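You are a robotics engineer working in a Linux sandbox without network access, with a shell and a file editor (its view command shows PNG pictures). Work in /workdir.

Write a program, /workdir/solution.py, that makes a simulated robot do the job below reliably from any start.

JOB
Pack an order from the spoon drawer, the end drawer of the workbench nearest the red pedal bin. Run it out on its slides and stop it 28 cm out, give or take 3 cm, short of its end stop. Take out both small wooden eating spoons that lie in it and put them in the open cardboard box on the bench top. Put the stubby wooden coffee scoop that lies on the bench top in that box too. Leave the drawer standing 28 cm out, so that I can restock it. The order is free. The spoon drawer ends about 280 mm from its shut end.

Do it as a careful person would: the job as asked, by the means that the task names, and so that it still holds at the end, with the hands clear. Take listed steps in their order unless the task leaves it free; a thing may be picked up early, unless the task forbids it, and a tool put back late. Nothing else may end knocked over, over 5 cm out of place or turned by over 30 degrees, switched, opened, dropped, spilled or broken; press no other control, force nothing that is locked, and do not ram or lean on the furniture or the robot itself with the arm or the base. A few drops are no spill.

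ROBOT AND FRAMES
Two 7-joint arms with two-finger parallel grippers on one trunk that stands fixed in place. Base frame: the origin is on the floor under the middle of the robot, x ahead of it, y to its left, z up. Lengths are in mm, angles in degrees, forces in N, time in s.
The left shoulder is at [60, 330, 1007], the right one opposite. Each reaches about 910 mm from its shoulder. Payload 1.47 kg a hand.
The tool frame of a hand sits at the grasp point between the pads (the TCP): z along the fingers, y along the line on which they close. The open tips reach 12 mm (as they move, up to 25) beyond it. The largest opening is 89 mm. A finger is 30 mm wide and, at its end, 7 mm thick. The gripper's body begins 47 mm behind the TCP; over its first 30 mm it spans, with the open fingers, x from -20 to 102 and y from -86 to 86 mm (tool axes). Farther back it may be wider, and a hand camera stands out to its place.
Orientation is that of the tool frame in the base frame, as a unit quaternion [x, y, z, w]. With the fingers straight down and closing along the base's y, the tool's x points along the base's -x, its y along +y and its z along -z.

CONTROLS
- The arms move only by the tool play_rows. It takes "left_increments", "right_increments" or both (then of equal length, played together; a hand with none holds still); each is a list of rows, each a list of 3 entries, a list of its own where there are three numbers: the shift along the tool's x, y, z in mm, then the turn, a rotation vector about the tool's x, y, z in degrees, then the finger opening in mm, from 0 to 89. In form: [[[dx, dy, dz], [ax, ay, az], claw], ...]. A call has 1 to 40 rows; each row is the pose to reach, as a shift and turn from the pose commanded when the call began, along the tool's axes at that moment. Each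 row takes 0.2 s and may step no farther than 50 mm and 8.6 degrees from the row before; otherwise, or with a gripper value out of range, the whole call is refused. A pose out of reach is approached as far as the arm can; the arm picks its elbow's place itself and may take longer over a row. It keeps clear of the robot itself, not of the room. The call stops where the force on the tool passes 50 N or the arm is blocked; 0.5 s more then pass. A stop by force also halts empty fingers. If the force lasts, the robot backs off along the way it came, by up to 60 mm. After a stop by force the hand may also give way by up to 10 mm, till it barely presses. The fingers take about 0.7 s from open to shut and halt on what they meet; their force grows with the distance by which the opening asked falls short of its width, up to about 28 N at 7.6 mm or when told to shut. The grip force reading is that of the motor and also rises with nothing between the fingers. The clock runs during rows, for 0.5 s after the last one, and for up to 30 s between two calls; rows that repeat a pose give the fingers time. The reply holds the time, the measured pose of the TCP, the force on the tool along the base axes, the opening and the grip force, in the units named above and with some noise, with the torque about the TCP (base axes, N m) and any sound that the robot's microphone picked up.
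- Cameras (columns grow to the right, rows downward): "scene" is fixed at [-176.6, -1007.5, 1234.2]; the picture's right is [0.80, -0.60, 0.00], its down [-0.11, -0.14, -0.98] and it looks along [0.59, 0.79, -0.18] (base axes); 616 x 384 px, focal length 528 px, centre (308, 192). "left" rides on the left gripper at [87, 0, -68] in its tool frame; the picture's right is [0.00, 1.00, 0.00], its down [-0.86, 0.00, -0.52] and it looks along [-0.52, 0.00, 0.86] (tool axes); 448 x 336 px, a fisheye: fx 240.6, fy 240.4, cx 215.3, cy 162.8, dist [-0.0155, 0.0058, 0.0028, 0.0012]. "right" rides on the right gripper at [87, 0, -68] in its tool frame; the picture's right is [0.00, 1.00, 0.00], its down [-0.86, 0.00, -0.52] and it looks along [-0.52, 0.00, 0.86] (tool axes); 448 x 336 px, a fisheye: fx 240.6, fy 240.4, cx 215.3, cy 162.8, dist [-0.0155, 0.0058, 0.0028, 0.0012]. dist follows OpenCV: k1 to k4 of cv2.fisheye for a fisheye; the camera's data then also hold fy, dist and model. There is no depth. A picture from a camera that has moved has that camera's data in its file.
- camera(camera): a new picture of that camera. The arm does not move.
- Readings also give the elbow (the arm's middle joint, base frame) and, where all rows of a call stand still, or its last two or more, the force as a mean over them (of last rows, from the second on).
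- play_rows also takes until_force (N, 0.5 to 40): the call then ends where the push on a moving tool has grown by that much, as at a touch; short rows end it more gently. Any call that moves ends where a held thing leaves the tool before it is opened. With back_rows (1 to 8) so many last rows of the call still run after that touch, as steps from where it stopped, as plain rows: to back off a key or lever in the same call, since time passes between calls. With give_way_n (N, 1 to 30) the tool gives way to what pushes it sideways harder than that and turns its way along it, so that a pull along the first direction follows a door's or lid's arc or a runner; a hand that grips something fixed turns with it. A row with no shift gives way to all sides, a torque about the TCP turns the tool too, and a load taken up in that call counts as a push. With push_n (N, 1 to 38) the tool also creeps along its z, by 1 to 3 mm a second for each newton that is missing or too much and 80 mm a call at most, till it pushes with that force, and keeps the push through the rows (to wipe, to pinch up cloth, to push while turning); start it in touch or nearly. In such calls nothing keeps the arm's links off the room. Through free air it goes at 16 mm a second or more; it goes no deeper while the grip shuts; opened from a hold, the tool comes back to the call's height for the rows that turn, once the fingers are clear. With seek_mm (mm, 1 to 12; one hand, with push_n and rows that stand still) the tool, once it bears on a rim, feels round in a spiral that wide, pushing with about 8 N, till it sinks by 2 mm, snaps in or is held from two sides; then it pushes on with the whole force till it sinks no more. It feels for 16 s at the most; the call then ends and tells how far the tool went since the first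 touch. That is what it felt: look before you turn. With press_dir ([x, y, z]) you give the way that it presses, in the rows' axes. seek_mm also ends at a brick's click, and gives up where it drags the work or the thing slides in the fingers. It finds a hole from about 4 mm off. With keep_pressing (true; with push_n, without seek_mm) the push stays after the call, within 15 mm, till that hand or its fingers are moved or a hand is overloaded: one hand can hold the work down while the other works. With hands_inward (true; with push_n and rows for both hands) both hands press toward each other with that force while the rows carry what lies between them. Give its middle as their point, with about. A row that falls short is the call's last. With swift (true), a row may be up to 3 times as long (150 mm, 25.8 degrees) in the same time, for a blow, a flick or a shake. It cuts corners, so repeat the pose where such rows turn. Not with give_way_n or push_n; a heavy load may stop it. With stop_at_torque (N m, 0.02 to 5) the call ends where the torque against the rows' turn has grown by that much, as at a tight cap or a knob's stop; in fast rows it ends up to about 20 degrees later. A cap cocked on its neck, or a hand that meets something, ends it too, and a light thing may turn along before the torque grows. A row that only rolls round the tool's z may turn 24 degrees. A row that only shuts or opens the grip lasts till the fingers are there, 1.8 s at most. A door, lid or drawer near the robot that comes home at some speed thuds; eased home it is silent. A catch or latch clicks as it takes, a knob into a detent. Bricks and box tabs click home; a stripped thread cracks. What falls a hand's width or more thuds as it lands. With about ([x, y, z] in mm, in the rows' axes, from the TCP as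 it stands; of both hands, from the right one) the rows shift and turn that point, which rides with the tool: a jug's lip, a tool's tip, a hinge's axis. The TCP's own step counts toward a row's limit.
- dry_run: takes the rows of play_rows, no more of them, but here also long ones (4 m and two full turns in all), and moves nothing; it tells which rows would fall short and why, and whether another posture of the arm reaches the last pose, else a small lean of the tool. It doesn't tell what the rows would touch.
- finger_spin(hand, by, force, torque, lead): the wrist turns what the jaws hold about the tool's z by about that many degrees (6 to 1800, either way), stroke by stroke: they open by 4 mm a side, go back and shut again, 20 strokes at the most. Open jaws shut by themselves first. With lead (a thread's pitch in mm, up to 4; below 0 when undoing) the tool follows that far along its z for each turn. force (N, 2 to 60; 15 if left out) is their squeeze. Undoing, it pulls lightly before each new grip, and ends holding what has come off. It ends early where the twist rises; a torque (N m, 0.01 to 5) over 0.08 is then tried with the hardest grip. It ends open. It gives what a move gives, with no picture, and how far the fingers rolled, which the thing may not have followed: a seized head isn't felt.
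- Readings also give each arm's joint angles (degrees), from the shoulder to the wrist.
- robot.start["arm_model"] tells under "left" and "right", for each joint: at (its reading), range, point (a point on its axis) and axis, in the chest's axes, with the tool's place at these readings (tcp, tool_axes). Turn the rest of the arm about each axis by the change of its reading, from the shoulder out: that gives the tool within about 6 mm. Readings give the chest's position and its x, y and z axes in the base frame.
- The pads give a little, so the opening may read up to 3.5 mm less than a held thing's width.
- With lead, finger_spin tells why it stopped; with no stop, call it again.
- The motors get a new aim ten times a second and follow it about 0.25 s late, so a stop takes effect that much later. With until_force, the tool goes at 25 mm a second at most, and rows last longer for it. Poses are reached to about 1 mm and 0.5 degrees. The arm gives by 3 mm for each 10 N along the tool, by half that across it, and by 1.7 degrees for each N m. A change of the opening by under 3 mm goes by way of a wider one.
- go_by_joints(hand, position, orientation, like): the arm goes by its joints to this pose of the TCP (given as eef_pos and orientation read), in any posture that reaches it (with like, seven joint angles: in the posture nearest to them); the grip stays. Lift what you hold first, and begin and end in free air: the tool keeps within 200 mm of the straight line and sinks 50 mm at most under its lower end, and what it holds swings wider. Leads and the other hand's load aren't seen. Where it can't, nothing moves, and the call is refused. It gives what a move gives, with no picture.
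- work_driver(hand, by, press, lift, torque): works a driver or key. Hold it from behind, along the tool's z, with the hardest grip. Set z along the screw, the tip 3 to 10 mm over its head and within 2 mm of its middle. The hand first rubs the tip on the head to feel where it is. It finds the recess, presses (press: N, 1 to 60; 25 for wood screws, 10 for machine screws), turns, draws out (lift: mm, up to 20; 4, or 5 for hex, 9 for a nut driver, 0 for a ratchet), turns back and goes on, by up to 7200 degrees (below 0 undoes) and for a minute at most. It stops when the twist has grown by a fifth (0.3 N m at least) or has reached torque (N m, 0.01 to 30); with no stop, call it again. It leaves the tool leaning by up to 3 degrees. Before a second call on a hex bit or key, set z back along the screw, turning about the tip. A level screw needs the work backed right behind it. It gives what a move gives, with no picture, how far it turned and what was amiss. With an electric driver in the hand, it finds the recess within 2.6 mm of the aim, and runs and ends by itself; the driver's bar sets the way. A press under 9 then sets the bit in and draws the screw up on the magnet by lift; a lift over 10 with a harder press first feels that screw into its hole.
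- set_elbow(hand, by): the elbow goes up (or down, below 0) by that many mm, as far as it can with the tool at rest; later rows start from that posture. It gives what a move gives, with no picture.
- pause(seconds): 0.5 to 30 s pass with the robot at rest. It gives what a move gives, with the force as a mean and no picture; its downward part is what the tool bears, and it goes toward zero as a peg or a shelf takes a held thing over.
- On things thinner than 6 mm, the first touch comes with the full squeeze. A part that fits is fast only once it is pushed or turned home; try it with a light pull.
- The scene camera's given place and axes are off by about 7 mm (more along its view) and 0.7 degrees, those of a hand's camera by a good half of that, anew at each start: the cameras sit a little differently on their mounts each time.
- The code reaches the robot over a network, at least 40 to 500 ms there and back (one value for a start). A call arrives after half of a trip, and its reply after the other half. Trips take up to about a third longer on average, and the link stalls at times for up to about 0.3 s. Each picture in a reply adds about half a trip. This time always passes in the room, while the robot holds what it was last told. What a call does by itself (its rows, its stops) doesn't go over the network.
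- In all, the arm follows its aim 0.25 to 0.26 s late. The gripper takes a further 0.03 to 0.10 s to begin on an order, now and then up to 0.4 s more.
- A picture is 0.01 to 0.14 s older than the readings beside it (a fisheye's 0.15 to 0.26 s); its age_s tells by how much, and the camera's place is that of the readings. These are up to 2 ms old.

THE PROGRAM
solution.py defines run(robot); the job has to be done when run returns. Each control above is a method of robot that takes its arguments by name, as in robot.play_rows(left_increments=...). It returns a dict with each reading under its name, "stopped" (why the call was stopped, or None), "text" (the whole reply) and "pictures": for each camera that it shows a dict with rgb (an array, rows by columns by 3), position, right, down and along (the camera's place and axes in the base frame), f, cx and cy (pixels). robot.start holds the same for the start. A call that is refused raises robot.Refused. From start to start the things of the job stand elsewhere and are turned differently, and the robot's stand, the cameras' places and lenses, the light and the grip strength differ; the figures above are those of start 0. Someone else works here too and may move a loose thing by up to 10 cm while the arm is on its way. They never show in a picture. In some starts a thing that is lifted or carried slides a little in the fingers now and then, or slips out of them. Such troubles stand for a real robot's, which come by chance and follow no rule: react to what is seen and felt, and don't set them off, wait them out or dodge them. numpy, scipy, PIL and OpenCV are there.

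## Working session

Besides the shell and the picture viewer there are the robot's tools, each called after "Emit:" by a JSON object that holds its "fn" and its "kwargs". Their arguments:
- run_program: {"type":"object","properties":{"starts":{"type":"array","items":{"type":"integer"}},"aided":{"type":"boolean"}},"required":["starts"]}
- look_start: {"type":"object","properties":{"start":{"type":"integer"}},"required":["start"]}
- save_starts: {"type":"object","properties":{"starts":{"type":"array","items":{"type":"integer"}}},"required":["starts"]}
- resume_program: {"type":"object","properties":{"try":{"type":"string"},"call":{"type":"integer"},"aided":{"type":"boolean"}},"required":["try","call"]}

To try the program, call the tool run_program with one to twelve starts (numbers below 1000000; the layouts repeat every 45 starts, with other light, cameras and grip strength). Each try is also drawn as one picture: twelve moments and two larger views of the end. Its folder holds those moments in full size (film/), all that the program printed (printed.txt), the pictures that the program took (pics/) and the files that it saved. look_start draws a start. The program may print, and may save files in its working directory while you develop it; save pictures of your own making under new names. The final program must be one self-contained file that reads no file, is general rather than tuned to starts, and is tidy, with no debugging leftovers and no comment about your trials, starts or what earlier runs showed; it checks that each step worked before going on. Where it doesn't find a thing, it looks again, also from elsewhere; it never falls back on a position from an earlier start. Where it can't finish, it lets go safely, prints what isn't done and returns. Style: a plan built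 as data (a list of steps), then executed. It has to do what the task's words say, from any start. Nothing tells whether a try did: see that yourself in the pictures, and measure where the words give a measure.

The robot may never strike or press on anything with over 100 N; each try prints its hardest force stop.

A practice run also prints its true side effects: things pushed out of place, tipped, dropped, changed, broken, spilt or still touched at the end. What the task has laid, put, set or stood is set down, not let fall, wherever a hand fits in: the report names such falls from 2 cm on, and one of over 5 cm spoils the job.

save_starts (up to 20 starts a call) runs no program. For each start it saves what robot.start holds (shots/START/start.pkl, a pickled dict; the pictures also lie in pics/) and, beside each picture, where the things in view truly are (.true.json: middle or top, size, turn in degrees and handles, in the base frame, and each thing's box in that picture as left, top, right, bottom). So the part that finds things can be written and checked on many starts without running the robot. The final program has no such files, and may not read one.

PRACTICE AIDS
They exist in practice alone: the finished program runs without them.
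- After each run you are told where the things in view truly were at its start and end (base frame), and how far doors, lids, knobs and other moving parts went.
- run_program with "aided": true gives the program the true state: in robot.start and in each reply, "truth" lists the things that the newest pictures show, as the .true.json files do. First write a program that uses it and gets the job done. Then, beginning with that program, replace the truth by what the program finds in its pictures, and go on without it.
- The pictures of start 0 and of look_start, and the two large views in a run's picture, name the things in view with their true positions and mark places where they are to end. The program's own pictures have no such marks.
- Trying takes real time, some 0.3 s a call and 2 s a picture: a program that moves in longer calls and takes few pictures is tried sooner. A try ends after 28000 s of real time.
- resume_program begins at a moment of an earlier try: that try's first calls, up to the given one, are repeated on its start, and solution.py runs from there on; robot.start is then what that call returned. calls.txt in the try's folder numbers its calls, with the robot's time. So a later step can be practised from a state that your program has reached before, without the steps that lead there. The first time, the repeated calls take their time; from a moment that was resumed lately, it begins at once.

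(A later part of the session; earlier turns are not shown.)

Emit:
{"fn": "run_program", "kwargs": {"starts": [125,129,124,92]}}

```text
start 125: the program ran to its end; ended at 1196 s after 500 calls; force stops 0; side effects: none; picture: runs/032_start125/film.png
truly, at the start (base frame, mm): spoon drawer middle [866.0, -2.0, 723.0], slid to 0.0 (shut 0.0, open 330.0); order box middle [832.0, -53.0, 925.0], turned 0.0 degrees; finished coffee scoop middle [759.0, 128.0, 890.0], turned 44.0 degrees
truly, at the end (base frame, mm): spoon drawer middle [583.0, -2.0, 723.0], slid to 282.3 (shut 0.0, open 330.0); finished eating spoon middle [783.0, 22.0, 704.0], turned 91.0 degrees; order box middle [832.0, -53.0, 925.0], turned 0.0 degrees
truly, parts that move: spoon drawer slides from 0 (shut) to 330 (open) mm: 0 at the start, 0 to 304.8 on the way, 282.3 at the end; scoop drawer slides from 0 (shut) to 330 (open) mm: 0 at the start, 0 to 0 on the way, 0 at the end
)] ('right', 'carry', 10, ([ 39., -11., 165.]), (-57.0, True, 12, ([ 23., 23., 135.])))
 close [(0.94, 4.7)]
 floor True 0.8
 width 16.3 16.9
pack both spoons, attempt 4: the right hand did not arrive (stopped in row 11 (right hand): the held thing left the tool)
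 box spoon []
 box spoon []
 spoon [([ -81., -82., -182.]), ([ 98., 21., -182.])] ('right', 'carry', 9, ([ 13., -9., -13.]), (-57.0, True, 7, ([ 22., 14., -32.])))
 close [(0.99, 1.1)]
 floor True -0.7
 width 15.2 16.9
 entry [(0.67, ([-4. , -0.4]), 6)] 0.51
 laid True -0.3 7 0.0
 dry right [1, 2] right hand would fall short: row 1 (row 1: the arm is stretched; short by 7.0 mm and 0.0 degrees; another posture of the arm reaches the last pose)
 box spoon [1.0]
 spoon [([ 98., 20., -182.])] None
 slid 303.5 None [2.3, -2.3, -0.3] [ 45. 0. -90.]
 spoon [([ 63., 19., -182.])] ('left', 'nudge', -3, ([ 52., -38., -71.]), False)
pack both spoons, attempt 5: the left hand did not arrive (stopped in row 2 (left hand): the arm was blocked)
 spoon [([ 63., 20., -182.])] ('left', 'nudge', 7, ([ 52., -38., -71.]), False)
pack both spoons, attempt 6: the left hand did not arrive (stopped in row 3 (left hand): the arm was blocked (hand on something outside))
 spoon [([ 79., 20., -182.])] None
 slid 304.0 None [1.3, -0.9, 0.5] [ 45. -0. -90.]
 spoon [([ 63., 19., -182.])] ('right', 'nudge', 11, ([54., 23., 63.]), False)
 touch 10.9 9.0 [-0.1, -0.1, 1.0]
 nudged None 69
 spoon [([ 58., 19., -182.])] ('right', 'nudge', -13, ([ 53., 3., 123.]), False)
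 close [(0.88, 5.2)]
pack both spoons, attempt 7: the right hand did not arrive (stopped in row 2 (right hand): TOUCH)
 spoon [([ 93., 24., -182.])] None
pack both spoons, attempt 8: the hands cannot get at the spoon
 scoop [([ 88., 129., 0.])] ('left', 'carry', 9, ([ -3., -18., -132.]), (-46, True, 17, ([ 41., -24., -30.])))
 close [(0.88, 3.7)]
 floor True -0.9
 width 0.0 20.0
pack the coffee scoop, attempt 1: the fingers missed the scoop
 scoop [([ 90., 127., 0.])] ('left', 'carry', 12, ([ 4., -3., 53.]), (-38, False, 0, ([ -0., -0., -60.])))
 close [(0.93, 6.3)]
 floor True -1.4
 width 20.2 19.1
 laid False 0.4 0 20.2
 scoop [([-119., 10., -182.])] ('right', 'carry', 3, ([ 20., -35., -60.]), (-38, True, 5, ([33., 1., 50.])))
 close [(0.99, 0.9)]
 floor True 0.6
 width 18.9 19.1
 entry [(0.88, ([ 1. , -0.8]), 2)] 0.72
 laid True 20.1 5 18.4
 box scoop [0.99]
 slid 281.0 None [-2.9, -0.7, -0.5] [ 45. -0. -90.]
The drawer stands 282 mm out.
Not done: pack both spoons

start 129: the program ran to its end; ended at 639 s after 285 calls; force stops 0; side effects: none; picture: runs/032_start129/film.png
truly, at the start (base frame, mm): spoon drawer middle [766.0, -2.0, 723.0], slid to 0.0 (shut 0.0, open 330.0); order box middle [674.0, -165.0, 925.0], turned 95.0 degrees; finished coffee scoop middle [764.0, 97.0, 890.0], turned -162.0 degrees
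truly, at the end (base frame, mm): spoon drawer middle [486.0, -2.0, 723.0], slid to 279.5 (shut 0.0, open 330.0); finished eating spoon middle [667.0, -184.0, 902.0], turned 139.0 degrees; order box middle [665.0, -165.0, 925.0], turned 99.0 degrees; finished eating spoon middle [671.0, -190.0, 892.0], turned -110.0 degrees; finished coffee scoop middle [651.0, -115.0, 900.0], turned 143.0 degrees
truly, parts that move: spoon drawer slides from 0 (shut) to 330 (open) mm: 0 at the start, 0 to 280 on the way, 279.5 at the end; scoop drawer slides from 0 (shut) to 330 (open) mm: 0 at the start, 0 to 0 on the way, 0 at the end
 slid 280.0 None [2.3, -4.5, -0.4] [ 45. -1. -90.]
The drawer stands 280 mm out.
 spoon [([ -97., -40., -182.]), ([ 31., 147., -182.])] ('left', 'carry', 2, ([ 12., -9., -38.]), (-57.0, True, 8, ([ 16., -21., -117.])))
 close [(0.99, 0.7)]
 floor True -0.8
 width 16.5 16.9
 entry [(0.86, ([-2.2, -0.1]), 4)] 0.52
 laid False -1.1 8 16.5
 dry left [1, 3] left hand would fall short: row 1 (row 1: the arm is stretched; short by 20.0 mm and 0.0 degrees; another posture of the arm reaches the last pose)
 box spoon [1.0, 1.0]
 spoon [([ 30., 147., -182.])] ('right', 'nudge', -28, ([ 35., 30., 141.]), False)
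 close [(0.94, 4.7)]
pack both spoons, attempt 1: the right hand did not arrive (stopped in row 1 (right hand): TOUCH)
 spoon [([ 31., 147., -182.])] ('left', 'nudge', -28, ([ 40., 34., 171.]), False)
 close [(0.91, 2.1), (0.91, 2.1)]
 touch 8.8 9.0 [0.4, 0.3, 0.2]
 nudged None 70
 spoon [([ 30., 139., -182.])] ('left', 'nudge', -27, ([ 36., 1., -69.]), False)
 close [(1.0, 0.5)]
 touch 7.7 9.0 [0.0, -0.5, -0.1]
 nudged None 69
 spoon [([ 30., 129., -182.])] ('left', 'nudge', -20, ([ 34., 13., -99.]), False)
 close [(0.99, 0.7)]
 touch 9.1 9.0 [0.0, 0.6, 0.8]
 nudged None 68
 spoon [([ 31., 129., -182.])] ('left', 'nudge', -20, ([ 24., 1., -68.]), False)
 close [(1.0, 0.8)]
 touch 6.2 9.0 [0.3, -0.3, 0.1]
 nudged stopped in row 5 (left hand): TOUCH 17
 spoon [([ 31., 116., -182.])] ('left', 'nudge', -22, ([ 43., 18., -113.]), False)
 close [(0.92, 1.4)]
 touch 0.2 0 [0.1, -0.4, 1.0]
 nudged None 69
 spoon [([ 22., 52., -182.])] ('right', 'carry', 6, ([ 28., -11., 159.]), (-57.0, True, 7, ([ 19., 5., -41.])))
 close [(0.89, 3.5), (0.89, 3.2)]
 floor True 0.2
 width 16.5 16.9
 entry [(0.73, ([-1.6, -0.8]), 2)] 0.7
 laid True 9.1 7 14.6
 box spoon [0.99]
 box spoon [0.89]
 scoop [([194., 100., 0.])] ('left', 'carry', 5, ([16., 0., 18.]), (-31, True, 7, ([ 24., -8., -39.])))
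 close [(0.97, 2.9)]
 floor True -1.1
 width 18.6 20.0
 entry [(0.74, ([-2.2, 11.4]), 12)] 0.68
 laid True 0.9 7 18.6
 box scoop [0.99]
The drawer stands 279 mm out.
The order is packed.

start 124: the program ran to its end; ended at 1476 s after 579 calls; force stops 0; side effects: none; picture: runs/032_start124/film.png
truly, at the start (base frame, mm): spoon drawer middle [866.0, 48.0, 723.0], slid to 0.0 (shut 0.0, open 330.0); order box middle [842.0, -113.0, 925.0], turned -83.0 degrees; finished coffee scoop middle [846.0, 276.0, 890.0], turned -72.0 degrees
truly, at the end (base frame, mm): spoon drawer middle [587.0, 48.0, 723.0], slid to 278.5 (shut 0.0, open 330.0); finished eating spoon middle [749.0, 108.0, 704.0], turned -98.0 degrees; order box middle [843.0, -110.0, 925.0], turned -85.0 degrees
truly, parts that move: spoon drawer slides from 0 (shut) to 330 (open) mm: 0 at the start, 0 to 304.3 on the way, 278.5 at the end; scoop drawer slides from 0 (shut) to 330 (open) mm: 0 at the start, 0 to 0 on the way, 0 at the end
opped in row 3 (right hand): the arm was blocked (hand on something outside))
 spoon [([ 85., 58., -182.])] None
 slid 302.5 None [1.0, 1.4, -3.4] [ 45. -0. -90.]
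 spoon [([ 60., 58., -182.])] ('right', 'nudge', 1, ([55., 34., 67.]), False)
 close [(0.99, 2.3)]
pack both spoons, attempt 11: the right hand did not arrive (stopped in row 3 (right hand): the arm was blocked (hand on something outside))
 spoon [([ 80., 58., -182.])] None
 slid 302.8 None [2.7, -1.2, -0.4] [ 45. -0. -90.]
 spoon [([ 60., 58., -182.])] ('right', 'nudge', 8, ([55., 34., 67.]), False)
pack both spoons, attempt 12: the right hand did not arrive (stopped in row 3 (right hand): the arm was blocked (hand on something outside))
 spoon [([ 82., 59., -182.])] None
 slid 303.4 None [3.4, -1.8, -0.4] [ 45. -0. -90.]
 spoon [([ 60., 59., -182.])] ('right', 'nudge', 1, ([54., 34., 67.]), False)
 close [(0.96, 1.4), (0.87, 23.8)]
pack both spoons, attempt 13: the right hand did not arrive (stopped in row 3 (right hand): the arm was blocked)
 spoon [([ 82., 58., -182.])] None
 slid 303.2 None [2.8, -0.7, 1.3] [ 45. -0. -90.]
 spoon [([ 60., 58., -182.])] ('right', 'nudge', 11, ([55., 33., 66.]), False)
 close [(0.98, 1.5)]
pack both spoons, attempt 14: the right hand did not arrive (stopped in row 3 (right hand): the arm was blocked (hand on something outside))
 spoon [([ 80., 58., -182.])] None
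 slid 303.7 None [2.5, -0.8, -0.3] [ 45. -0. -90.]
 spoon [([ 59., 59., -182.])] ('left', 'nudge', 1, ([ 52., -29., -69.]), False)
 close [(0.96, 1.5)]
 touch 10.9 9.0 [0.1, -0.3, 1.0]
 nudged None 70
 spoon [([ 54., 60., -182.])] ('left', 'nudge', -11, ([ 52., 11., -113.]), False)
 close [(0.86, 2.2)]
pack both spoons, attempt 15: the left hand did not arrive (stopped in row 7 (left hand): the arm was blocked (hand on something outside))
 spoon [([ 69., 59., -182.])] ('right', 'nudge', 41, ([54., 34., 67.]), False)
pack both spoons, attempt 16: the right hand did not arrive (stopped in row 3 (right hand): the arm was blocked (hand on something outside))
 scoop [([174., 225., 0.])] ('left', 'carry', 7, ([ 18., -36., 110.]), (-38, True, 10, ([ 24., -21., 49.])))
 close [(0.89, 8.8)]
 floor True 0.2
 width 19.5 19.1
 entry [(0.72, ([1.6, 7. ]), 7)] 0.67
 laid True 17.1 10 19.2
 box scoop [0.98, 0.82]
 rim 18.5 [0.1, 0.1, 0.9] 28.3
 slid None 0.7529516975696716 [-0.3, -0.1, -0.9]
 box at [0.5 2.2] 3
 slid 278.4 None [3.2, -0.2, 3.7] [ 45. -0. -90.]
The drawer stands 279 mm out.
Not done: pack both spoons

start 92: the program ran to its end; ended at 566 s after 230 calls; force stops 0; side effects: none; picture: runs/032_start92/film.png
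truly, at the start (base frame, mm): spoon drawer middle [816.0, -52.0, 723.0], slid to 0.0 (shut 0.0, open 330.0); order box middle [731.0, -299.0, 925.0], turned -86.0 degrees; finished coffee scoop middle [784.0, 44.0, 890.0], turned -171.0 degrees
truly, at the end (base frame, mm): spoon drawer middle [537.0, -52.0, 723.0], slid to 279.2 (shut 0.0, open 330.0); order box middle [717.0, -299.0, 925.0], turned -89.0 degrees; finished coffee scoop middle [709.0, -367.0, 900.0], turned 36.0 degrees
truly, parts that move: spoon drawer slides from 0 (shut) to 330 (open) mm: 0 at the start, 0 to 279.4 on the way, 279.2 at the end; scoop drawer slides from 0 (shut) to 330 (open) mm: 0 at the start, 0 to 0 on the way, 0 at the end
 slid 279.7 None [2.2, 0.5, 1.0] [ 45. -0. -90.]
The drawer stands 280 mm out.
 spoon [([ 16., -49., -182.]), ([ 37., 120., -182.])] ('right', 'carry', 13, ([ 20., -22., 132.]), (56.5, False, 1, ([ 6., -10., 120.])))
 close [(0.93, 1.6), (0.93, 1.6)]
 floor True 0.3
 width 40.2 40.6
 laid True 0.9 1 39.7
 spoon [([-106., -5., -182.]), ([ 38., 120., -182.])] ('right', 'carry', 2, ([ -8., 13., 122.]), (-57.0, True, 8, ([ 13., 24., 127.])))
 close [(0.99, 1.0)]
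 floor True -0.7
 width 17.1 16.9
 entry [(0.96, ([1.4, 3.2]), 4)] 0.52
 laid False -0.1 8 17.1
 box spoon [1.0]
 spoon [([ 38., 120., -182.])] ('left', 'nudge', -34, ([ 45., 29., -92.]), False)
 close [(0.92, 4.3)]
 touch -0.1 0 [-0.1, 0.0, 0.3]
 nudged stopped in row 5 (left hand): TOUCH 16
 spoon [([ 35., 107., -182.])] ('left', 'nudge', -30, ([ 35., 6., -95.]), False)
 close [(0.97, 2.4)]
 touch -0.9 0 [0.7, 0.7, 0.7]
 nudged None 68
 spoon [([ 36., 62., -182.])] ('right', 'carry', 6, ([ 28., 11., -159.]), (-57.0, True, 7, ([20., -1., 51.])))
 close [(0.86, 3.0)]
 floor True 0.2
 width 16.8 16.9
 entry [(0.79, ([-5.7, 3. ]), 6)] 0.71
 laid False -0.2 7 16.8
 box spoon [0.99, 0.91]
 scoop [([163., 96., 0.])] ('right', 'carry', 8, ([ 39., 7., -170.]), (31, True, 8, ([ 8., -14., 32.])))
 close [(0.95, 3.1)]
 floor True 0.8
 width 48.0 49.0
 entry [(0.74, ([-1.4, 4.7]), 5)] 0.55
 laid True 8.4 8 47.1
 box scoop [0.99]
The drawer stands 279 mm out.
The order is packed.
```

```bash
cd /workdir; wc -l dev/p/*.py; cat dev/p/a_geometry.py dev/p/c_plan.py
```

```text
  234 dev/p/a_geometry.py
  201 dev/p/b_vision.py
  374 dev/p/c_plan.py
  142 dev/p/d_hand.py
  532 dev/p/e_job.py
 1483 total
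"""Pack an order: two spoons from the spoon drawer and the coffee scoop go into the box.

Things are found by matching their outlines in the hand cameras' pictures. Grasps and
the ways in and out are chosen by testing a wire model of the hand against the bench,
the drawer and the box. Poses are 4 x 4 matrices in the base frame; mm, degrees, N.
"""
from copy import copy
from dataclasses import dataclass, replace
from functools import cache
from itertools import islice
from types import SimpleNamespace

import cv2
import numpy as np
from scipy.optimize import least_squares, minimize
from scipy.spatial.transform import Rotation

# ---------------------------------------------------------------------------- poses

X, Y, Z = np.eye(3)


def shift(x=0.0, y=0.0, z=0.0):
    offsets = np.stack(np.broadcast_arrays(x, y, z), -1)
    poses = np.tile(np.eye(4), offsets.shape[:-1] + (1, 1))
    poses[..., :3, 3] = offsets
    return poses


def spin(axis, degrees):
    vectors = np.asarray(degrees, float)[..., None] * axis
    poses = shift(np.zeros(vectors.shape[:-1]))
    turns = Rotation.from_rotvec(vectors.reshape(-1, 3), degrees=True).as_matrix()
    poses[..., :3, :3] = turns.reshape(vectors.shape[:-1] + (3, 3))
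    return poses


def attitude(lean_x, lean_y, yaw):
    """Fingers down, camera toward `yaw`, then the tips tilted toward +x and +y."""
    lean = np.multiply.outer(lean_y, X) - np.multiply.outer(lean_x, Y)
    return spin(lean, 1.0) @ spin(Z, yaw) @ spin(X, 180)


def angles(pose):
    """The three numbers from which `attitude` makes this orientation."""
    tool = pose[:3, 2]
    lean = unit(tool[:2]) * np.degrees(np.arccos(np.clip(-tool[2], -1, 1)))
    level = attitude(*lean, 0)[:3, :3].T @ pose[:3, 0]
    return np.r_[lean, np.degrees(np.arctan2(-level[1], level[0]))]


def blend(start, end, shares, long_way=False):
    """Poses on the straight way between two poses, the fingers staying downward."""
    first = np.r_[start[:3, 3], angles(start)]
    change = np.r_[end[:3, 3], angles(end)] - first
    change[5] = (change[5] + 180) % 360 - 180
    change[5] -= 360 * np.sign(change[5]) * long_way
    values = (first + np.multiply.outer(shares, change)).T
    return shift(*values[:3]) @ attitude(*values[3:])


def apply(poses, points):
    return points @ poses[..., :3, :3].swapaxes(-1, -2) + poses[..., None, :3, 3]


def lowest(poses, points):
    return (poses[..., 2, :3] @ points.T).min(-1) + poses[..., 2, 3]


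def distance(a, b):
    return np.linalg.norm(a[..., :3, 3] - b[..., :3, 3], axis=-1)


def unit(vectors):
    return vectors / (np.linalg.norm(vectors, axis=-1, keepdims=True) + 1e-9)


def across(vectors, axis):
    return vectors - axis * (vectors * axis).sum(-1, keepdims=True)


def both_signs(*values):
    return sorted({*values, *(-v for v in values)})


def combinations(**choices):
    grids = np.meshgrid(*choices.values(), indexing="ij")
    return SimpleNamespace(**{name: grid.ravel() for name, grid in zip(choices, grids)})


def wire(corners, spacing=7.0):
    corners = np.asarray(corners, float)
    edges = [np.linspace(a, b, int(np.linalg.norm(b - a) / spacing) + 1, endpoint=False)
             for a, b in zip(corners, corners[1:])]
    return np.vstack(edges + [corners[-1:]])


# ------------------------------------------------------------------------ the robot

SHOULDERS = {"left": np.array([60.0, 330, 1007]), "right": np.array([60.0, -330, 1007])}
UPPER_ARM, FOREARM, WRIST_BACK, WRIST_ASIDE, LINK_RADIUS = 297.7, 351.2, 247, 76, 55
CAMERA = np.array([87.0, 0, -68])
OPEN = 89


def finger_parts(opening):
    """Corners of the blade and of the links of the +y finger, on their +x side."""
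    pad = opening / 2
    swing = np.arcsin((pad - 9) / 55)
    tip = 55 * np.cos(swing) - 29.9
    knuckle = [7, 35 + 54 * np.sin(swing + 0.506), 54 * np.cos(swing + 0.506) - 89]
    blade = [[0, pad + 7, tip], [12, pad + 7, tip], [15, pad + 7, tip - 3], [15, pad + 7, tip - 43],
             [15, pad, tip - 43], [15, pad, tip - 3]]
    links = [[7, pad + 13, tip - 11], [8, pad + 14, tip - 38], [12, pad + 18, tip - 45],
             knuckle, [7, 45, -88]]
    return np.array(blade), np.array(links)


def hand_cloud(opening):
    """Points along the edges of the hand, its camera and its wrist, in the tool frame."""
    blade, links = finger_parts(opening)
    finger = np.vstack([wire(blade[:4]), wire(links)])
    body = [[[-22, 0, -47], [-22, 30, -47], [-37, 10, -150]], [[-14, 49, -50], [-20, 41, -150]],
            [[31, 0, -47], [31, 36, -47], [37, 10, -150]], [[22, 50, -50], [20, 41, -150]],
            [[4, 52, -52], [0, 48, -135], [0, 53, -156], [0, 53, -174]],
            [[-33, 17, -82], [-58, 17, -82], [-58, 17, -118], [-38, 17, -118]],
            [[38, 8, -122], [72, 15, -76], [92, 15, -63], [106, 15, -85], [86, 15, -99], [38, 8, -130]]]
    body += [[[38 * np.cos(a), 38 * np.sin(a), z] for z in (-150, -270)] for a in np.radians(range(15, 180, 30))]
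    half = np.vstack([finger, finger * [-1, 1, 1]] + [wire(line, 12) for line in body])
    return np.vstack([half, half * [1, -1, 1]])


def posture(side, poses):
    """Estimate the arm at these tool poses, with its elbow up and a little outward."""
    shoulder, tool = SHOULDERS[side], poses[..., :3, 2]
    flange = poses[..., :3, 3] - WRIST_BACK * tool - shoulder
    span = np.linalg.norm(flange - WRIST_ASIDE * unit(across(flange, tool)), axis=-1, keepdims=True)
    foot = np.minimum((span ** 2 + UPPER_ARM ** 2 - FOREARM ** 2) / (2 * span), UPPER_ARM)
    outward = unit(across(Z + 0.4 * np.sign(shoulder[1]) * Y, unit(flange)))
    elbow = foot * unit(flange) + np.sqrt(np.maximum(UPPER_ARM ** 2 - foot ** 2, 0)) * outward
    aside = unit(across(elbow - flange, tool))
    roll = np.arctan2(-(aside * poses[..., :3, 1]).sum(-1), -(aside * poses[..., :3, 0]).sum(-1))
    return SimpleNamespace(spare=UPPER_ARM + FOREARM - span[..., 0], roll=np.degrees(roll),
                           wrist=shoulder + flange + WRIST_ASIDE * aside, elbow=shoulder + elbow)


# ------------------------------------------------------------------------ the things

# The bench frame lies on the top's front edge, over the middle of the spoon drawer,
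# x pointing into the bench. The drawer's frame is the same, moved out with the drawer.
# The box frame lies on the bench top under the middle of the opening, x lengthwise.
# A block is given by its lowest and its highest corner.
BENCH_TOP = 880.0
BENCH_CORNER = 312.0
BENCH_BLOCKS = [([0, -1500, -19], [900, BENCH_CORNER, 0]),
                ([28, -1500, -62], [900, 270, -19]),
                ([28, 190, -880], [900, 270, -19]),
                ([28, -1500, -880], [900, -190, -19]),
                ([-12, -600, -160], [28, -300, -130])]
DRAWER_FLOOR = -182.0
DRAWER_BLOCKS = [([-10, -190, -200], [51, 190, -69]),
                 ([51, -183, -200], [62, 183, -110]),
                 ([51, 171, -200], [460, 190, -110]),
                 ([51, -190, -200], [460, -171, -110]),
                 ([440, -190, -200], [460, 190, -110])]
HANDLE = shift(-5, 0, -145)
BOX_FLOOR, BOX_RIM = 3.0, 90.0
BOX_PROFILE = np.array([[133.5, 63, BOX_RIM], [153.5, 83, 47], [134, 63.5, 0]])
BOX_BLOCKS = [([-156, 60, -20], [156, 86, BOX_RIM]), ([-156, -86, -20], [156, -60, BOX_RIM]),
              ([130, -86, -20], [156, 86, BOX_RIM]), ([-156, -86, -20], [-130, 86, BOX_RIM])]


class Utensil:
    """A handle and a bowl. Its frame lies on the support, x pointing to the bowl."""

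    def __init__(self, name, handle, bowl, heights, stations, rolls, press, push_points):
        self.name, self.stations, self.rolls, self.press = name, stations, rolls, press
        self.push_points = push_points
        self.handle = np.array(handle, float)
        centre, length, width = bowl
        arc = np.radians(np.linspace(148, 0, 30))
        side = np.vstack([self.handle, np.c_[centre + length * np.cos(arc), width * np.sin(arc)]])
        ring = np.vstack([side, side[-2::-1] * [1, -1]])
        run = np.r_[0, np.cumsum(np.linalg.norm(np.diff(ring, axis=0), axis=1))]
        marks = np.arange(0, run[-1], 3.0)
        x, y = (np.interp(marks, run, column) for column in ring.T)
        self.points = np.c_[x, y, np.interp(x, [x.min(), centre - length - 15, centre - length], heights)]
        self.normals = unit(np.cross(np.roll(self.points, -1, 0) - np.roll(self.points, 1, 0), Z))
        self.side = side
        self.bowl = centre
        self.ends = [(x.min() + 9, 9), (centre + length - width, width)]
        self.cloud = np.vstack([self.points[::3], [[centre, 0, 0], [x.min() + 5, 0, 0]]])
        self.blocks = [([x.min(), -self.handle[:, 1].max(), -20], [centre, self.handle[:, 1].max(), heights[1] + 4]),
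                       ([centre - length, -width, -20], [centre + length, width, heights[2] + 3])]

    def half_width(self, station):
        return np.interp(station, *self.side.T)

    def top(self, station):
        return self.points[np.abs(self.points[:, 0] - station).argmin(), 2] + 4

    def outline(self, eye):
        return self.points, self.normals


SPOON = Utensil("spoon", [(-86, 0), (-85.5, 5), (-81, 8), (-74, 8.5), (-40, 7.5), (13, 4.7), (22, 6)],
                bowl=(56.5, 29.5, 20.3), heights=(5, 5, 10), stations={-45: 0, -57: 0.3, -25: 0.5, -7: 1.5, 56.5: 3, -70: 7},
                rolls=(0, 6), press=6, push_points=(-66, -43, -18, 8, 56.5))
SCOOP = Utensil("scoop", [(-57, 0), (-56.9, 7), (-54, 9.5), (-46, 10), (-8, 6.5), (1, 8)],
                bowl=(31, 26, 24.5), heights=(7, 14, 17), stations={-38: 0, -46: 0.5, -31: 1, 31: 4},
                rolls=(0, 5, 10), press=3.5, push_points=(-42, -18, 31))


def clearance(poses, cloud, bodies):
    """Least gap between the cloud, carried by each pose, and the bodies (frame, blocks)."""
    gap = np.full(poses.shape[:-2], 100.0)
    cloud = np.asarray(cloud, np.float32).T
    for frame, blocks in bodies:
        local = (np.linalg.inv(frame) @ poses).astype(np.float32)
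        points = local[..., :3, :3] @ cloud + local[..., :3, 3:]
        for low, high in np.float32(blocks)[..., None]:
            outside = np.abs(points - (low + high) / 2) - (high - low) / 2
            gap = np.minimum(gap, outside.max(-2).min(-1))
    return gap


def arm_allows(side, poses, bodies):
    """Whether the poses are in easy reach, with the wrist and the forearm clear."""
    arm = posture(side, poses)
    links = np.stack([arm.wrist + share * (arm.elbow - arm.wrist) for share in (0, 0.2, 0.4)])
    room = clearance(shift(*np.moveaxis(links, -1, 0)), [[0, 0, 0]], bodies).min(0)
    return (arm.spare > 6) & (np.abs(arm.roll) < 142) & (room > LINK_RADIUS)


# ------------------------------------------------------------------------- planning

DRAWER_OUT, DRAWER_FARTHEST = 280.0, 304.0
CARRY_HEIGHT = BENCH_TOP + BOX_RIM + 100
HOVER = 1.5
MARGIN = 4.0
RELEASE = 10.0
REGRASP = 6.0
RIM_OPENING = 44
STANDOFF = 4.0
BITES = {4.5: 12, 2.0: 24}
HEADINGS = np.arange(0, 360, 30)


def crowding(gap):
    """Cost of passing this close to something."""
    return np.where(gap < MARGIN, np.inf, np.maximum(12 - gap, 0) ** 2 / 12)


def ranked(costs):
    return [i for i in np.argsort(costs, kind="stable") if np.isfinite(costs[i])]


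def onto(poses, cloud, height):
    """Lower or raise the poses till the cloud's lowest point is at this height."""
    return shift(z=height - lowest(poses, cloud)) @ poses


def grasps(side, kind, item, bodies, plain=False):
    """Pinches across the handle, best first."""
    c = combinations(station=list(kind.stations), flip=(0, 180), pitch=both_signs(0, 15, 30, 40, 48, 54, 60, 66),
                     roll=[0] if plain else both_signs(*kind.rolls), play=[20] if plain else [20, 11])
    tilt = spin(Z, c.flip) @ spin(Y, c.pitch) @ spin(X, c.roll + 180)
    pinch = shift(x=11 * np.clip(-tilt[:, 2, 0] * 4, -1, 1), z=21)
    poses = item @ shift(c.station) @ tilt @ np.linalg.inv(pinch)
    widths = 2 * kind.half_width(c.station[:, None] - [0, 15, 30]).max(1)
    openings = np.round(widths + c.play)
    gaps = np.full(len(poses), -100.0)
    for opening in np.unique(openings):
        cloud, chosen = hand_cloud(opening), openings == opening
        poses[chosen] = onto(poses[chosen], cloud[cloud[:, 2] > 0], item[2, 3] + HOVER)
        chosen &= arm_allows(side, poses, bodies) & (lowest(poses, cloud[cloud[:, 2] < -30]) > item[2, 3] + 10)
        gaps[chosen] = clearance(poses[chosen], cloud, bodies)
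    costs = (crowding(gaps) + (c.pitch / 35) ** 2 + 3 * np.abs(c.roll) / max(kind.rolls) + (20 - c.play) / 4
             + [kind.stations[s] for s in c.station])
    return [SimpleNamespace(side=side, pose=poses[i], opening=openings[i], station=c.station[i], cost=costs[i],
                            width=widths[i], held=np.linalg.inv(poses[i]) @ item)
            for i in ranked(costs)]


def way_out(side, start, opening, load, outward, bodies):
    """Three poses that lead from a place of work up to free air, and their cost."""
    first_steps = np.array([-22 * start[:3, 2], 14 * Z] + [40 * outward + 6 * Z] * int(opening == 0))
    c = combinations(first=range(len(first_steps)), back=np.arange(0, 220, 30), aside=both_signs(0, 50), rise=(60, 95, 140))
    near = shift(*first_steps[c.first].T) @ start
    middle = shift(*(np.outer(outward, c.back) + np.outer(np.cross(Z, outward), c.aside) + np.outer(Z, c.rise))) @ start
    top = shift(z=CARRY_HEIGHT - middle[:, 2, 3]) @ middle
    costs = (c.back + np.abs(c.aside) + np.abs(c.rise - 95)) / 150 + c.first // 2
    costs[~arm_allows(side, np.stack([near, middle, top]), bodies).all(0)] = np.inf
    cloud = hand_cloud(opening)
    load_gap = np.minimum(clearance(start, load, bodies), MARGIN) if len(load) else 0
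    for a, b, shares in ((start, near, (0.5, 1)), (near, middle, np.arange(1, 7) / 6), (middle, top, np.arange(1, 9) / 8)):
        for share in shares:
            alive = np.isfinite(costs)
            poses = (a + share * (b - a))[alive]
            gaps = clearance(poses, cloud, bodies)
            if len(load):
                gaps = np.minimum(gaps, clearance(poses, load, bodies) + MARGIN + 0.5 - load_gap * (b is not top))
            costs[alive] += crowding(gaps) / 8
    best = np.argmin(costs)
    return [near[best], middle[best], top[best]], costs[best]


class Bay:
    """A walled place to lay things in, and the poses in which the hand comes lowest there."""

    def __init__(self, floor, rim, inside, walls, spacing, **choices):
        self.floor, self.rim, self.inside, self.walls, self.spacing = floor, rim, inside, np.float32(walls), spacing
        c = combinations(yaw=range(0, 360, 15), pitch=both_signs(0, 12, 24, 36, 48), **choices)
        self.choices = shift(c.x, c.y) @ spin(Z, c.yaw) @ spin(X, c.roll + 180) @ spin(Y, c.pitch)

    @cache
    def lowest_poses(self, opening):
        cloud, poses = np.float32(hand_cloud(opening)), []
< truncated lines 326-349 >
def set_down(kind, grasp, bay, frame, berths, contents, onward):
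    """The berth at which the held thing is let go most gently.

    An end that meets the floor first pivots in the pinch. `onward` is a further cost
    for each of the HEADINGS in which the thing may come to lie.
    """
    in_hand = np.c_[grasp.held[:, :2], grasp.held @ [grasp.station, 0, 0, 1]]
    axis, sideways, pinch = (berths.reshape(-1, 4) @ in_hand).reshape(-1, 4, 3).transpose(2, 0, 1)
    height, rise = np.maximum(pinch[:, 2] - bay.floor, 0), axis[:, 2]
    levers = np.maximum([grasp.station - kind.side[0, 0], kind.bowl - grasp.station], 15)
    settled = np.clip(rise, -height / levers[1], height / levers[0])
    strain = np.abs(rise - settled) * 100 / np.where(rise > 0, *levers)
    falls = height - grasp.station * settled
    heading = unit(axis[:, :2])
    middle = pinch[:, :2] - grasp.station * heading
    fits = (np.abs(rise) < 0.72) & (strain < 1.1) & (falls < 42)
    for along, radius in kind.ends:
        fits &= (np.abs(middle + along * heading) + radius < bay.inside).all(1)
    yaws = np.degrees(np.arctan2(heading[:, 1], heading[:, 0]))
    costs = (falls / 8) ** 2 + 2 * np.maximum(falls - 17, 0) + 3 * strain ** 2 + 5 * sideways[:, 2] ** 2
    if onward is not None:
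        costs += np.interp(yaws, HEADINGS, onward, period=360) + np.linalg.norm(middle, axis=1) / 30
    chosen = np.flatnonzero(fits)[np.argsort(costs[fits])[:400]]
    poses = frame @ berths[chosen]
    lowest_parts = np.vstack([apply(grasp.held, kind.cloud[::2]), [[15, 0, 28], [-15, 0, 28]]])
    entries = onto(poses, lowest_parts, frame[2, 3] + bay.rim + 14)
    lying = frame @ shift(*middle[chosen].T, bay.floor) @ spin(Z, yaws[chosen])
    overlap = np.clip(15 - clearance(poses, [22 * Z], contents), 0, 20)
    overlap += np.clip(8 - clearance(lying, kind.cloud[::3], contents), 0, 20)
    costs = np.where(arm_allows(grasp.side, entries, []), costs[chosen] + overlap * bay.spacing, np.inf)
    for best in ranked(costs):
        return SimpleNamespace(pose=poses[best], entry=entries[best], lying=lying[best], fall=falls[chosen[best]],
                               cost=costs[best])
    return SimpleNamespace(cost=np.inf)


@cache
def fingertip_tilts():
    """Attitudes of the shut hand with its tips just above the ground, and their leans."""
    c = combinations(lean=(0, 12, 24, 36, 46, 53, 59, 64), toward=np.radians(range(0, 360, 20)), yaw=range(0, 360, 15))
    cloud = hand_cloud(0)
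    tilts = attitude(c.lean * np.cos(c.toward), c.lean * np.sin(c.toward), c.yaw)
    tilts = onto(tilts, cloud[cloud[:, 2] > 0], HOVER)
    usable = (lowest(tilts, cloud[cloud[:, 2] < -30]) > 8) & ((c.lean > 0) | (c.toward == 0))
    return tilts[usable], c.lean[usable]


@cache
def touches(kind):
    """Where the shut fingertips can push on the side of a thing, in its frame.

    Each has a contact (x into the thing), the hand's poses with their costs, and the
    height from which they feel down. Where room is short, they stand on the handle's
    flank, just behind its crest, and not on the ground beside it.
    """
    (tilts, leans), cloud, found = fingertip_tilts(), hand_cloud(0), []
    tips = np.float32(apply(tilts, cloud[cloud[:, 2] > -5]))
    low = tips[..., 2] < HOVER + 1.2
    lead, middle = np.where(low, tips[..., 0], -np.inf).max(1), np.average(tips[..., 1], 1, low)
    for station in kind.push_points:
        for sign in (1, -1):
            half = kind.half_width(station)
            contact = shift(station, -sign * half) @ spin(Z, 90 * sign)
            outline = np.float32(apply(np.linalg.inv(contact), kind.points[::2]))
            meets = np.abs((tips[..., 1] - middle[:, None])[..., None] - outline[:, 1]) < 5
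            meets &= tips[..., 2:] < outline[:, 2] + 8
            standoff = np.where(meets, tips[..., :1] - outline[:, 0], -np.inf).max((1, 2)) + STANDOFF
            stances = [(-standoff, 0, 0)]
            stances += [(half - bite - lead, kind.top(station), cost) for bite, cost in BITES.items() if half < 10]
            found += [SimpleNamespace(contact=contact, poses=contact @ shift(x, -middle, z) @ tilts, height=z,
                                      costs=(leans / 35) ** 2 + cost) for x, z, cost in stances]
    return found


def pushed(kind, item, contact, stroke, bodies):
    """Where the thing ends when its contact is carried along the stroke; None if it jams."""
    arm, turn = -contact[:3, 3], 0.0
    for _ in range(4):
        lever = (item @ spin(Z, turn))[:3, :3] @ arm
        turn += np.degrees(np.cross(stroke / 4, lever)[2] / (lever @ lever + kind.bowl ** 2))
    turns = spin(Z, turn + np.array(sorted(range(-24, 25, 4), key=abs)))
    outcomes = shift(*stroke) @ item @ shift(*-arm) @ turns @ shift(*arm)
    free = clearance(outcomes, kind.cloud, bodies) > min(clearance(item, kind.cloud, bodies), 0) - 1
    return outcomes[free.argmax()] if free.any() else None


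def nudges(kind, item, awkwardness, bodies):
    """Pushes with the shut fingertips that leave the thing easier to take."""
    cloud, options = hand_cloud(0), []
    for touch in touches(kind):
        direction = (item @ touch.contact)[:3, 0]
        outcomes = {length: pushed(kind, item, touch.contact, length * direction, bodies) for length in (20, 40, 65)}
        gains = {length: awkwardness(item) - awkwardness(outcome)
                 for length, outcome in outcomes.items() if outcome is not None}
        gains = {length: gain for length, gain in gains.items() if gain > 3}
        for side in SHOULDERS if gains else ():
            usable = arm_allows(side, item @ touch.poses, bodies)
            starts, costs = item @ touch.poses[usable], touch.costs[usable]
            gaps = clearance(starts, cloud, bodies)
            for length, gain in gains.items():
                ends, clear = shift(*(length + STANDOFF) * direction) @ starts, gaps >= MARGIN
                swept = np.stack([ends[clear], shift(z=-touch.height / 2) @ ends[clear]])
                gaps[clear] = np.minimum(gaps[clear], clearance(swept, cloud, bodies).min(0))
                totals = np.where(arm_allows(side, ends, bodies), costs + crowding(gaps) - gain / 3, np.inf)
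                options += [SimpleNamespace(side=side, pose=starts[i], end=ends[i], outcome=outcomes[length],
                                            height=touch.height, cost=totals[i]) for i in ranked(totals)[:3]]
    return options


def on_bench(item):
    return item[2, 3] > BENCH_TOP - 1


def cheapest(options):
    return sorted(options, key=lambda option: option.cost)


class Site:
    """What is known of the workplace, and the choice of the next move in it."""

    def __init__(self):
        self.bench = self.box = None
        self.out = 0.0
        self.packed = []
        self.in_drawer = []
        self.failed = []
        self.regrasps = 0
        self.known_berths = {}

    def furniture(self):
        if self.bench is None:
            return []
        bodies = [(self.bench, BENCH_BLOCKS), (self.bench @ shift(-self.out), DRAWER_BLOCKS)]
        return bodies + [(self.box, BOX_BLOCKS)] * (self.box is not None)

    def count(self, kind):
        return sum(packed is kind for packed, _ in self.packed)

    def recount(self, kind, items):
        """Take these things, seen in the box, as its contents of that kind."""
        self.packed = [entry for entry in self.packed if entry[0] is not kind]
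        self.packed += [(kind, np.linalg.inv(self.box) @ item) for item in items]

    def hides(self, view, item):
        """Whether the line of sight to this place on the bench leads through the box."""
        sight = [view.on_plane(view.project(item[:3, 3]), BENCH_TOP + height) for height in (0, 45, BOX_RIM)]
        return (np.abs(apply(np.linalg.inv(self.box), np.array(sight))[:, :2]) < BOX_PROFILE[0, :2]).all(1).any()

    def neighbours(self, item):
        return [(pose, kind.blocks) for kind, pose in self.in_drawer if pose is not item]

    def obstacles(self, item):
        return self.furniture()[2:] if on_bench(item) else self.furniture() + self.neighbours(item)

    def frame(self, bay):
        return self.box if bay is BOX_BAY else self.bench @ TRAY

    def reluctance(self, pose):
        """Extra cost of a pose near to one that has gone wrong before."""
        return 10 * sum(np.abs(pose - failed)[:3].dot([60, 60, 60, 1]).max() < 25 for failed in self.failed)

    def berth(self, kind, item, grasp, bay, onward=None):
        frame, opening = self.frame(bay), 10 * np.ceil((grasp.width + RELEASE) / 10)
        key = (grasp.side, opening, frame.tobytes())
        if key not in self.known_berths:
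            self.known_berths[key] = bay.berths(grasp.side, frame, opening)
        packed = [(self.box @ pose, other.blocks) for other, pose in self.packed]
        contents = packed if bay is BOX_BAY else self.neighbours(item)
        return set_down(kind, grasp, bay, frame, self.known_berths[key], contents, onward)

    def transfers(self, kind, item, bay, onward=None):
        """The few best grasps with which the thing can be taken to the bay."""
        options, limit, bodies = [], 100, self.obstacles(item)
        for grasp in cheapest(grasp for side in SHOULDERS for grasp in grasps(side, kind, item, bodies)):
            if grasp.cost + (0 if onward is None else min(onward)) > limit:
                break
            berth = self.berth(kind, item, grasp, bay, onward)
            cost = grasp.cost + berth.cost + self.reluctance(grasp.pose)
            if cost < limit:
                way, detour = way_out(grasp.side, grasp.pose, grasp.opening, apply(grasp.held, kind.cloud),
                                      -self.bench[:3, 0], bodies)
                move = SimpleNamespace(action="carry", kind=kind, item=item, side=grasp.side, pose=grasp.pose, way=way,
                                       grasp=grasp, bay=bay, onward=onward, berth=berth, cost=cost + detour)
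                options = cheapest(options + [move] * int(np.isfinite(detour)))[:4]
                limit = min(limit, options[-1].cost) if len(options) == 4 else limit
        return options

    def onward_costs(self, kind):
        """What the way to the box costs from the middle of the drawer, for each heading."""
        to_box, costs = {}, np.full(len(HEADINGS), 100.0)
        for index, item in enumerate(self.frame(TRAY_BAY) @ spin(Z, HEADINGS)):
            for side in SHOULDERS:
                for grasp in grasps(side, kind, item, self.furniture(), plain=True):
                    key = (side, *grasp.held.round(1).ravel())
                    if key not in to_box:
                        to_box[key] = self.berth(kind, item, grasp, BOX_BAY).cost
                    costs[index] = min(costs[index], grasp.cost + to_box[key])
        return costs

    def carries(self, kind, items):
        """Ways to the box: straight, or by the middle of the drawer for a better grasp."""
        options = cheapest(option for item in items for option in self.transfers(kind, item, BOX_BAY))
        if not options or options[0].cost > 2 * REGRASP:
            onward = self.onward_costs(kind) + REGRASP * (1 + 2 * self.regrasps)
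            options += [option for item in items for option in self.transfers(kind, item, TRAY_BAY, onward)]
        return cheapest(options)

    def handy_place(self, kind, loose):
        """The nearest place toward the bench's edge at which such a thing goes gently into the box."""
        places, probe = [], copy(self)
        for pull in (0, 35, 55, 75, 100):
            probe.box = shift(*-pull * self.bench[:3, 0]) @ self.box if pull else self.box
            corners = apply(probe.box, BOX_PROFILE[2] * [[1, 1, 0], [1, -1, 0], [-1, 1, 0], [-1, -1, 0]])
            near_edge = apply(np.linalg.inv(self.bench), corners)[:, 0].min() < -25
            if pull and (near_edge or any(clearance(item, other.cloud, [(probe.box, BOX_BLOCKS)]) < -10 for other, item in loose)):
                break
            cost = probe.onward_costs(kind).min()
            places.append(SimpleNamespace(box=probe.box, cost=cost + (pull > 0) * 8 + pull / 20))
            if cost < 12:
                break
        return cheapest(places)[0].box

    def rim_grips(self, goal):
        """Pinches on the box's rim with which it can be slid to the goal, best first."""
        c = combinations(wall=(0, 90, 180, 270), along=(-15, 0, 15), flip=(90, 270), pitch=both_signs(0, 15, 30, 42))
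        outward = np.where(c.wall % 180, *BOX_PROFILE[0, 1::-1]) + 3
        poses = spin(Z, c.wall) @ shift(outward, c.along) @ spin(Z, c.flip) @ spin(Y, c.pitch) @ spin(X, 180)
        poses = onto(poses @ shift(z=-15), hand_cloud(RIM_OPENING), BOX_RIM - 24)
        options = []
        for side in SHOULDERS:
            stops = np.stack([box @ shift(z=height) @ poses for box in (self.box, goal) for height in (0, 50)])
            costs = (c.pitch / 30) ** 2 + np.abs(c.along) / 15 + 40 / np.maximum(posture(side, stops).spare.min(0), 1)
            costs[~arm_allows(side, stops, self.furniture()).all(0)] = np.inf
            options += [SimpleNamespace(side=side, pose=self.box @ poses[i], end=goal @ poses[i], cost=costs[i])
                        for i in ranked(costs)]
        return cheapest(options)

    def awkwardness(self, kind, item):
        """How far the handle lies from open ground within easy reach."""
        stations = item @ shift(np.array([station for station in kind.stations if station < 0]))
        x, y, _ = apply(np.linalg.inv(self.bench), stations[:, :3, 3]).T
        if on_bench(item):
            reach = np.min([distance(stations, shift(*shoulder)) for shoulder in SHOULDERS.values()], 0)
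            excesses = [reach - 660, 2 * (80 - clearance(stations, [[0, 0, 0]], self.obstacles(item))),
                        3 * (80 - x), 3 * (y - BENCH_CORNER + 80)]
        else:
            excesses = [x + 50, 2 * (np.abs(y) - 90), 2 * (150 - self.out - x)]
        excess = np.maximum(excesses, 0).sum(0)
        return (excess.min() + excess.mean()) / 2

    def nudges(self, kind, item):
        """Pushes that bring a thing out to where the hand can take it."""
        bodies = self.obstacles(item)
        options = nudges(kind, item, lambda pose: self.awkwardness(kind, pose), bodies)
        for option in options:
            option.cost += self.reluctance(option.pose)
        for option in cheapest(options):
            (way, cost_in), (exit_way, cost_out) = (way_out(option.side, pose, 0, [], -self.bench[:3, 0], bodies)
                                                    for pose in (option.pose, option.end))
            if np.isfinite(cost_in + cost_out):
                yield SimpleNamespace(action="nudge", kind=kind, item=item, way=way, exit_way=exit_way, **vars(option))

    def moves(self, kind, items):
        yield from self.carries(kind, items)
        for item in items:
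            yield from islice(self.nudges(kind, item), 5)
```

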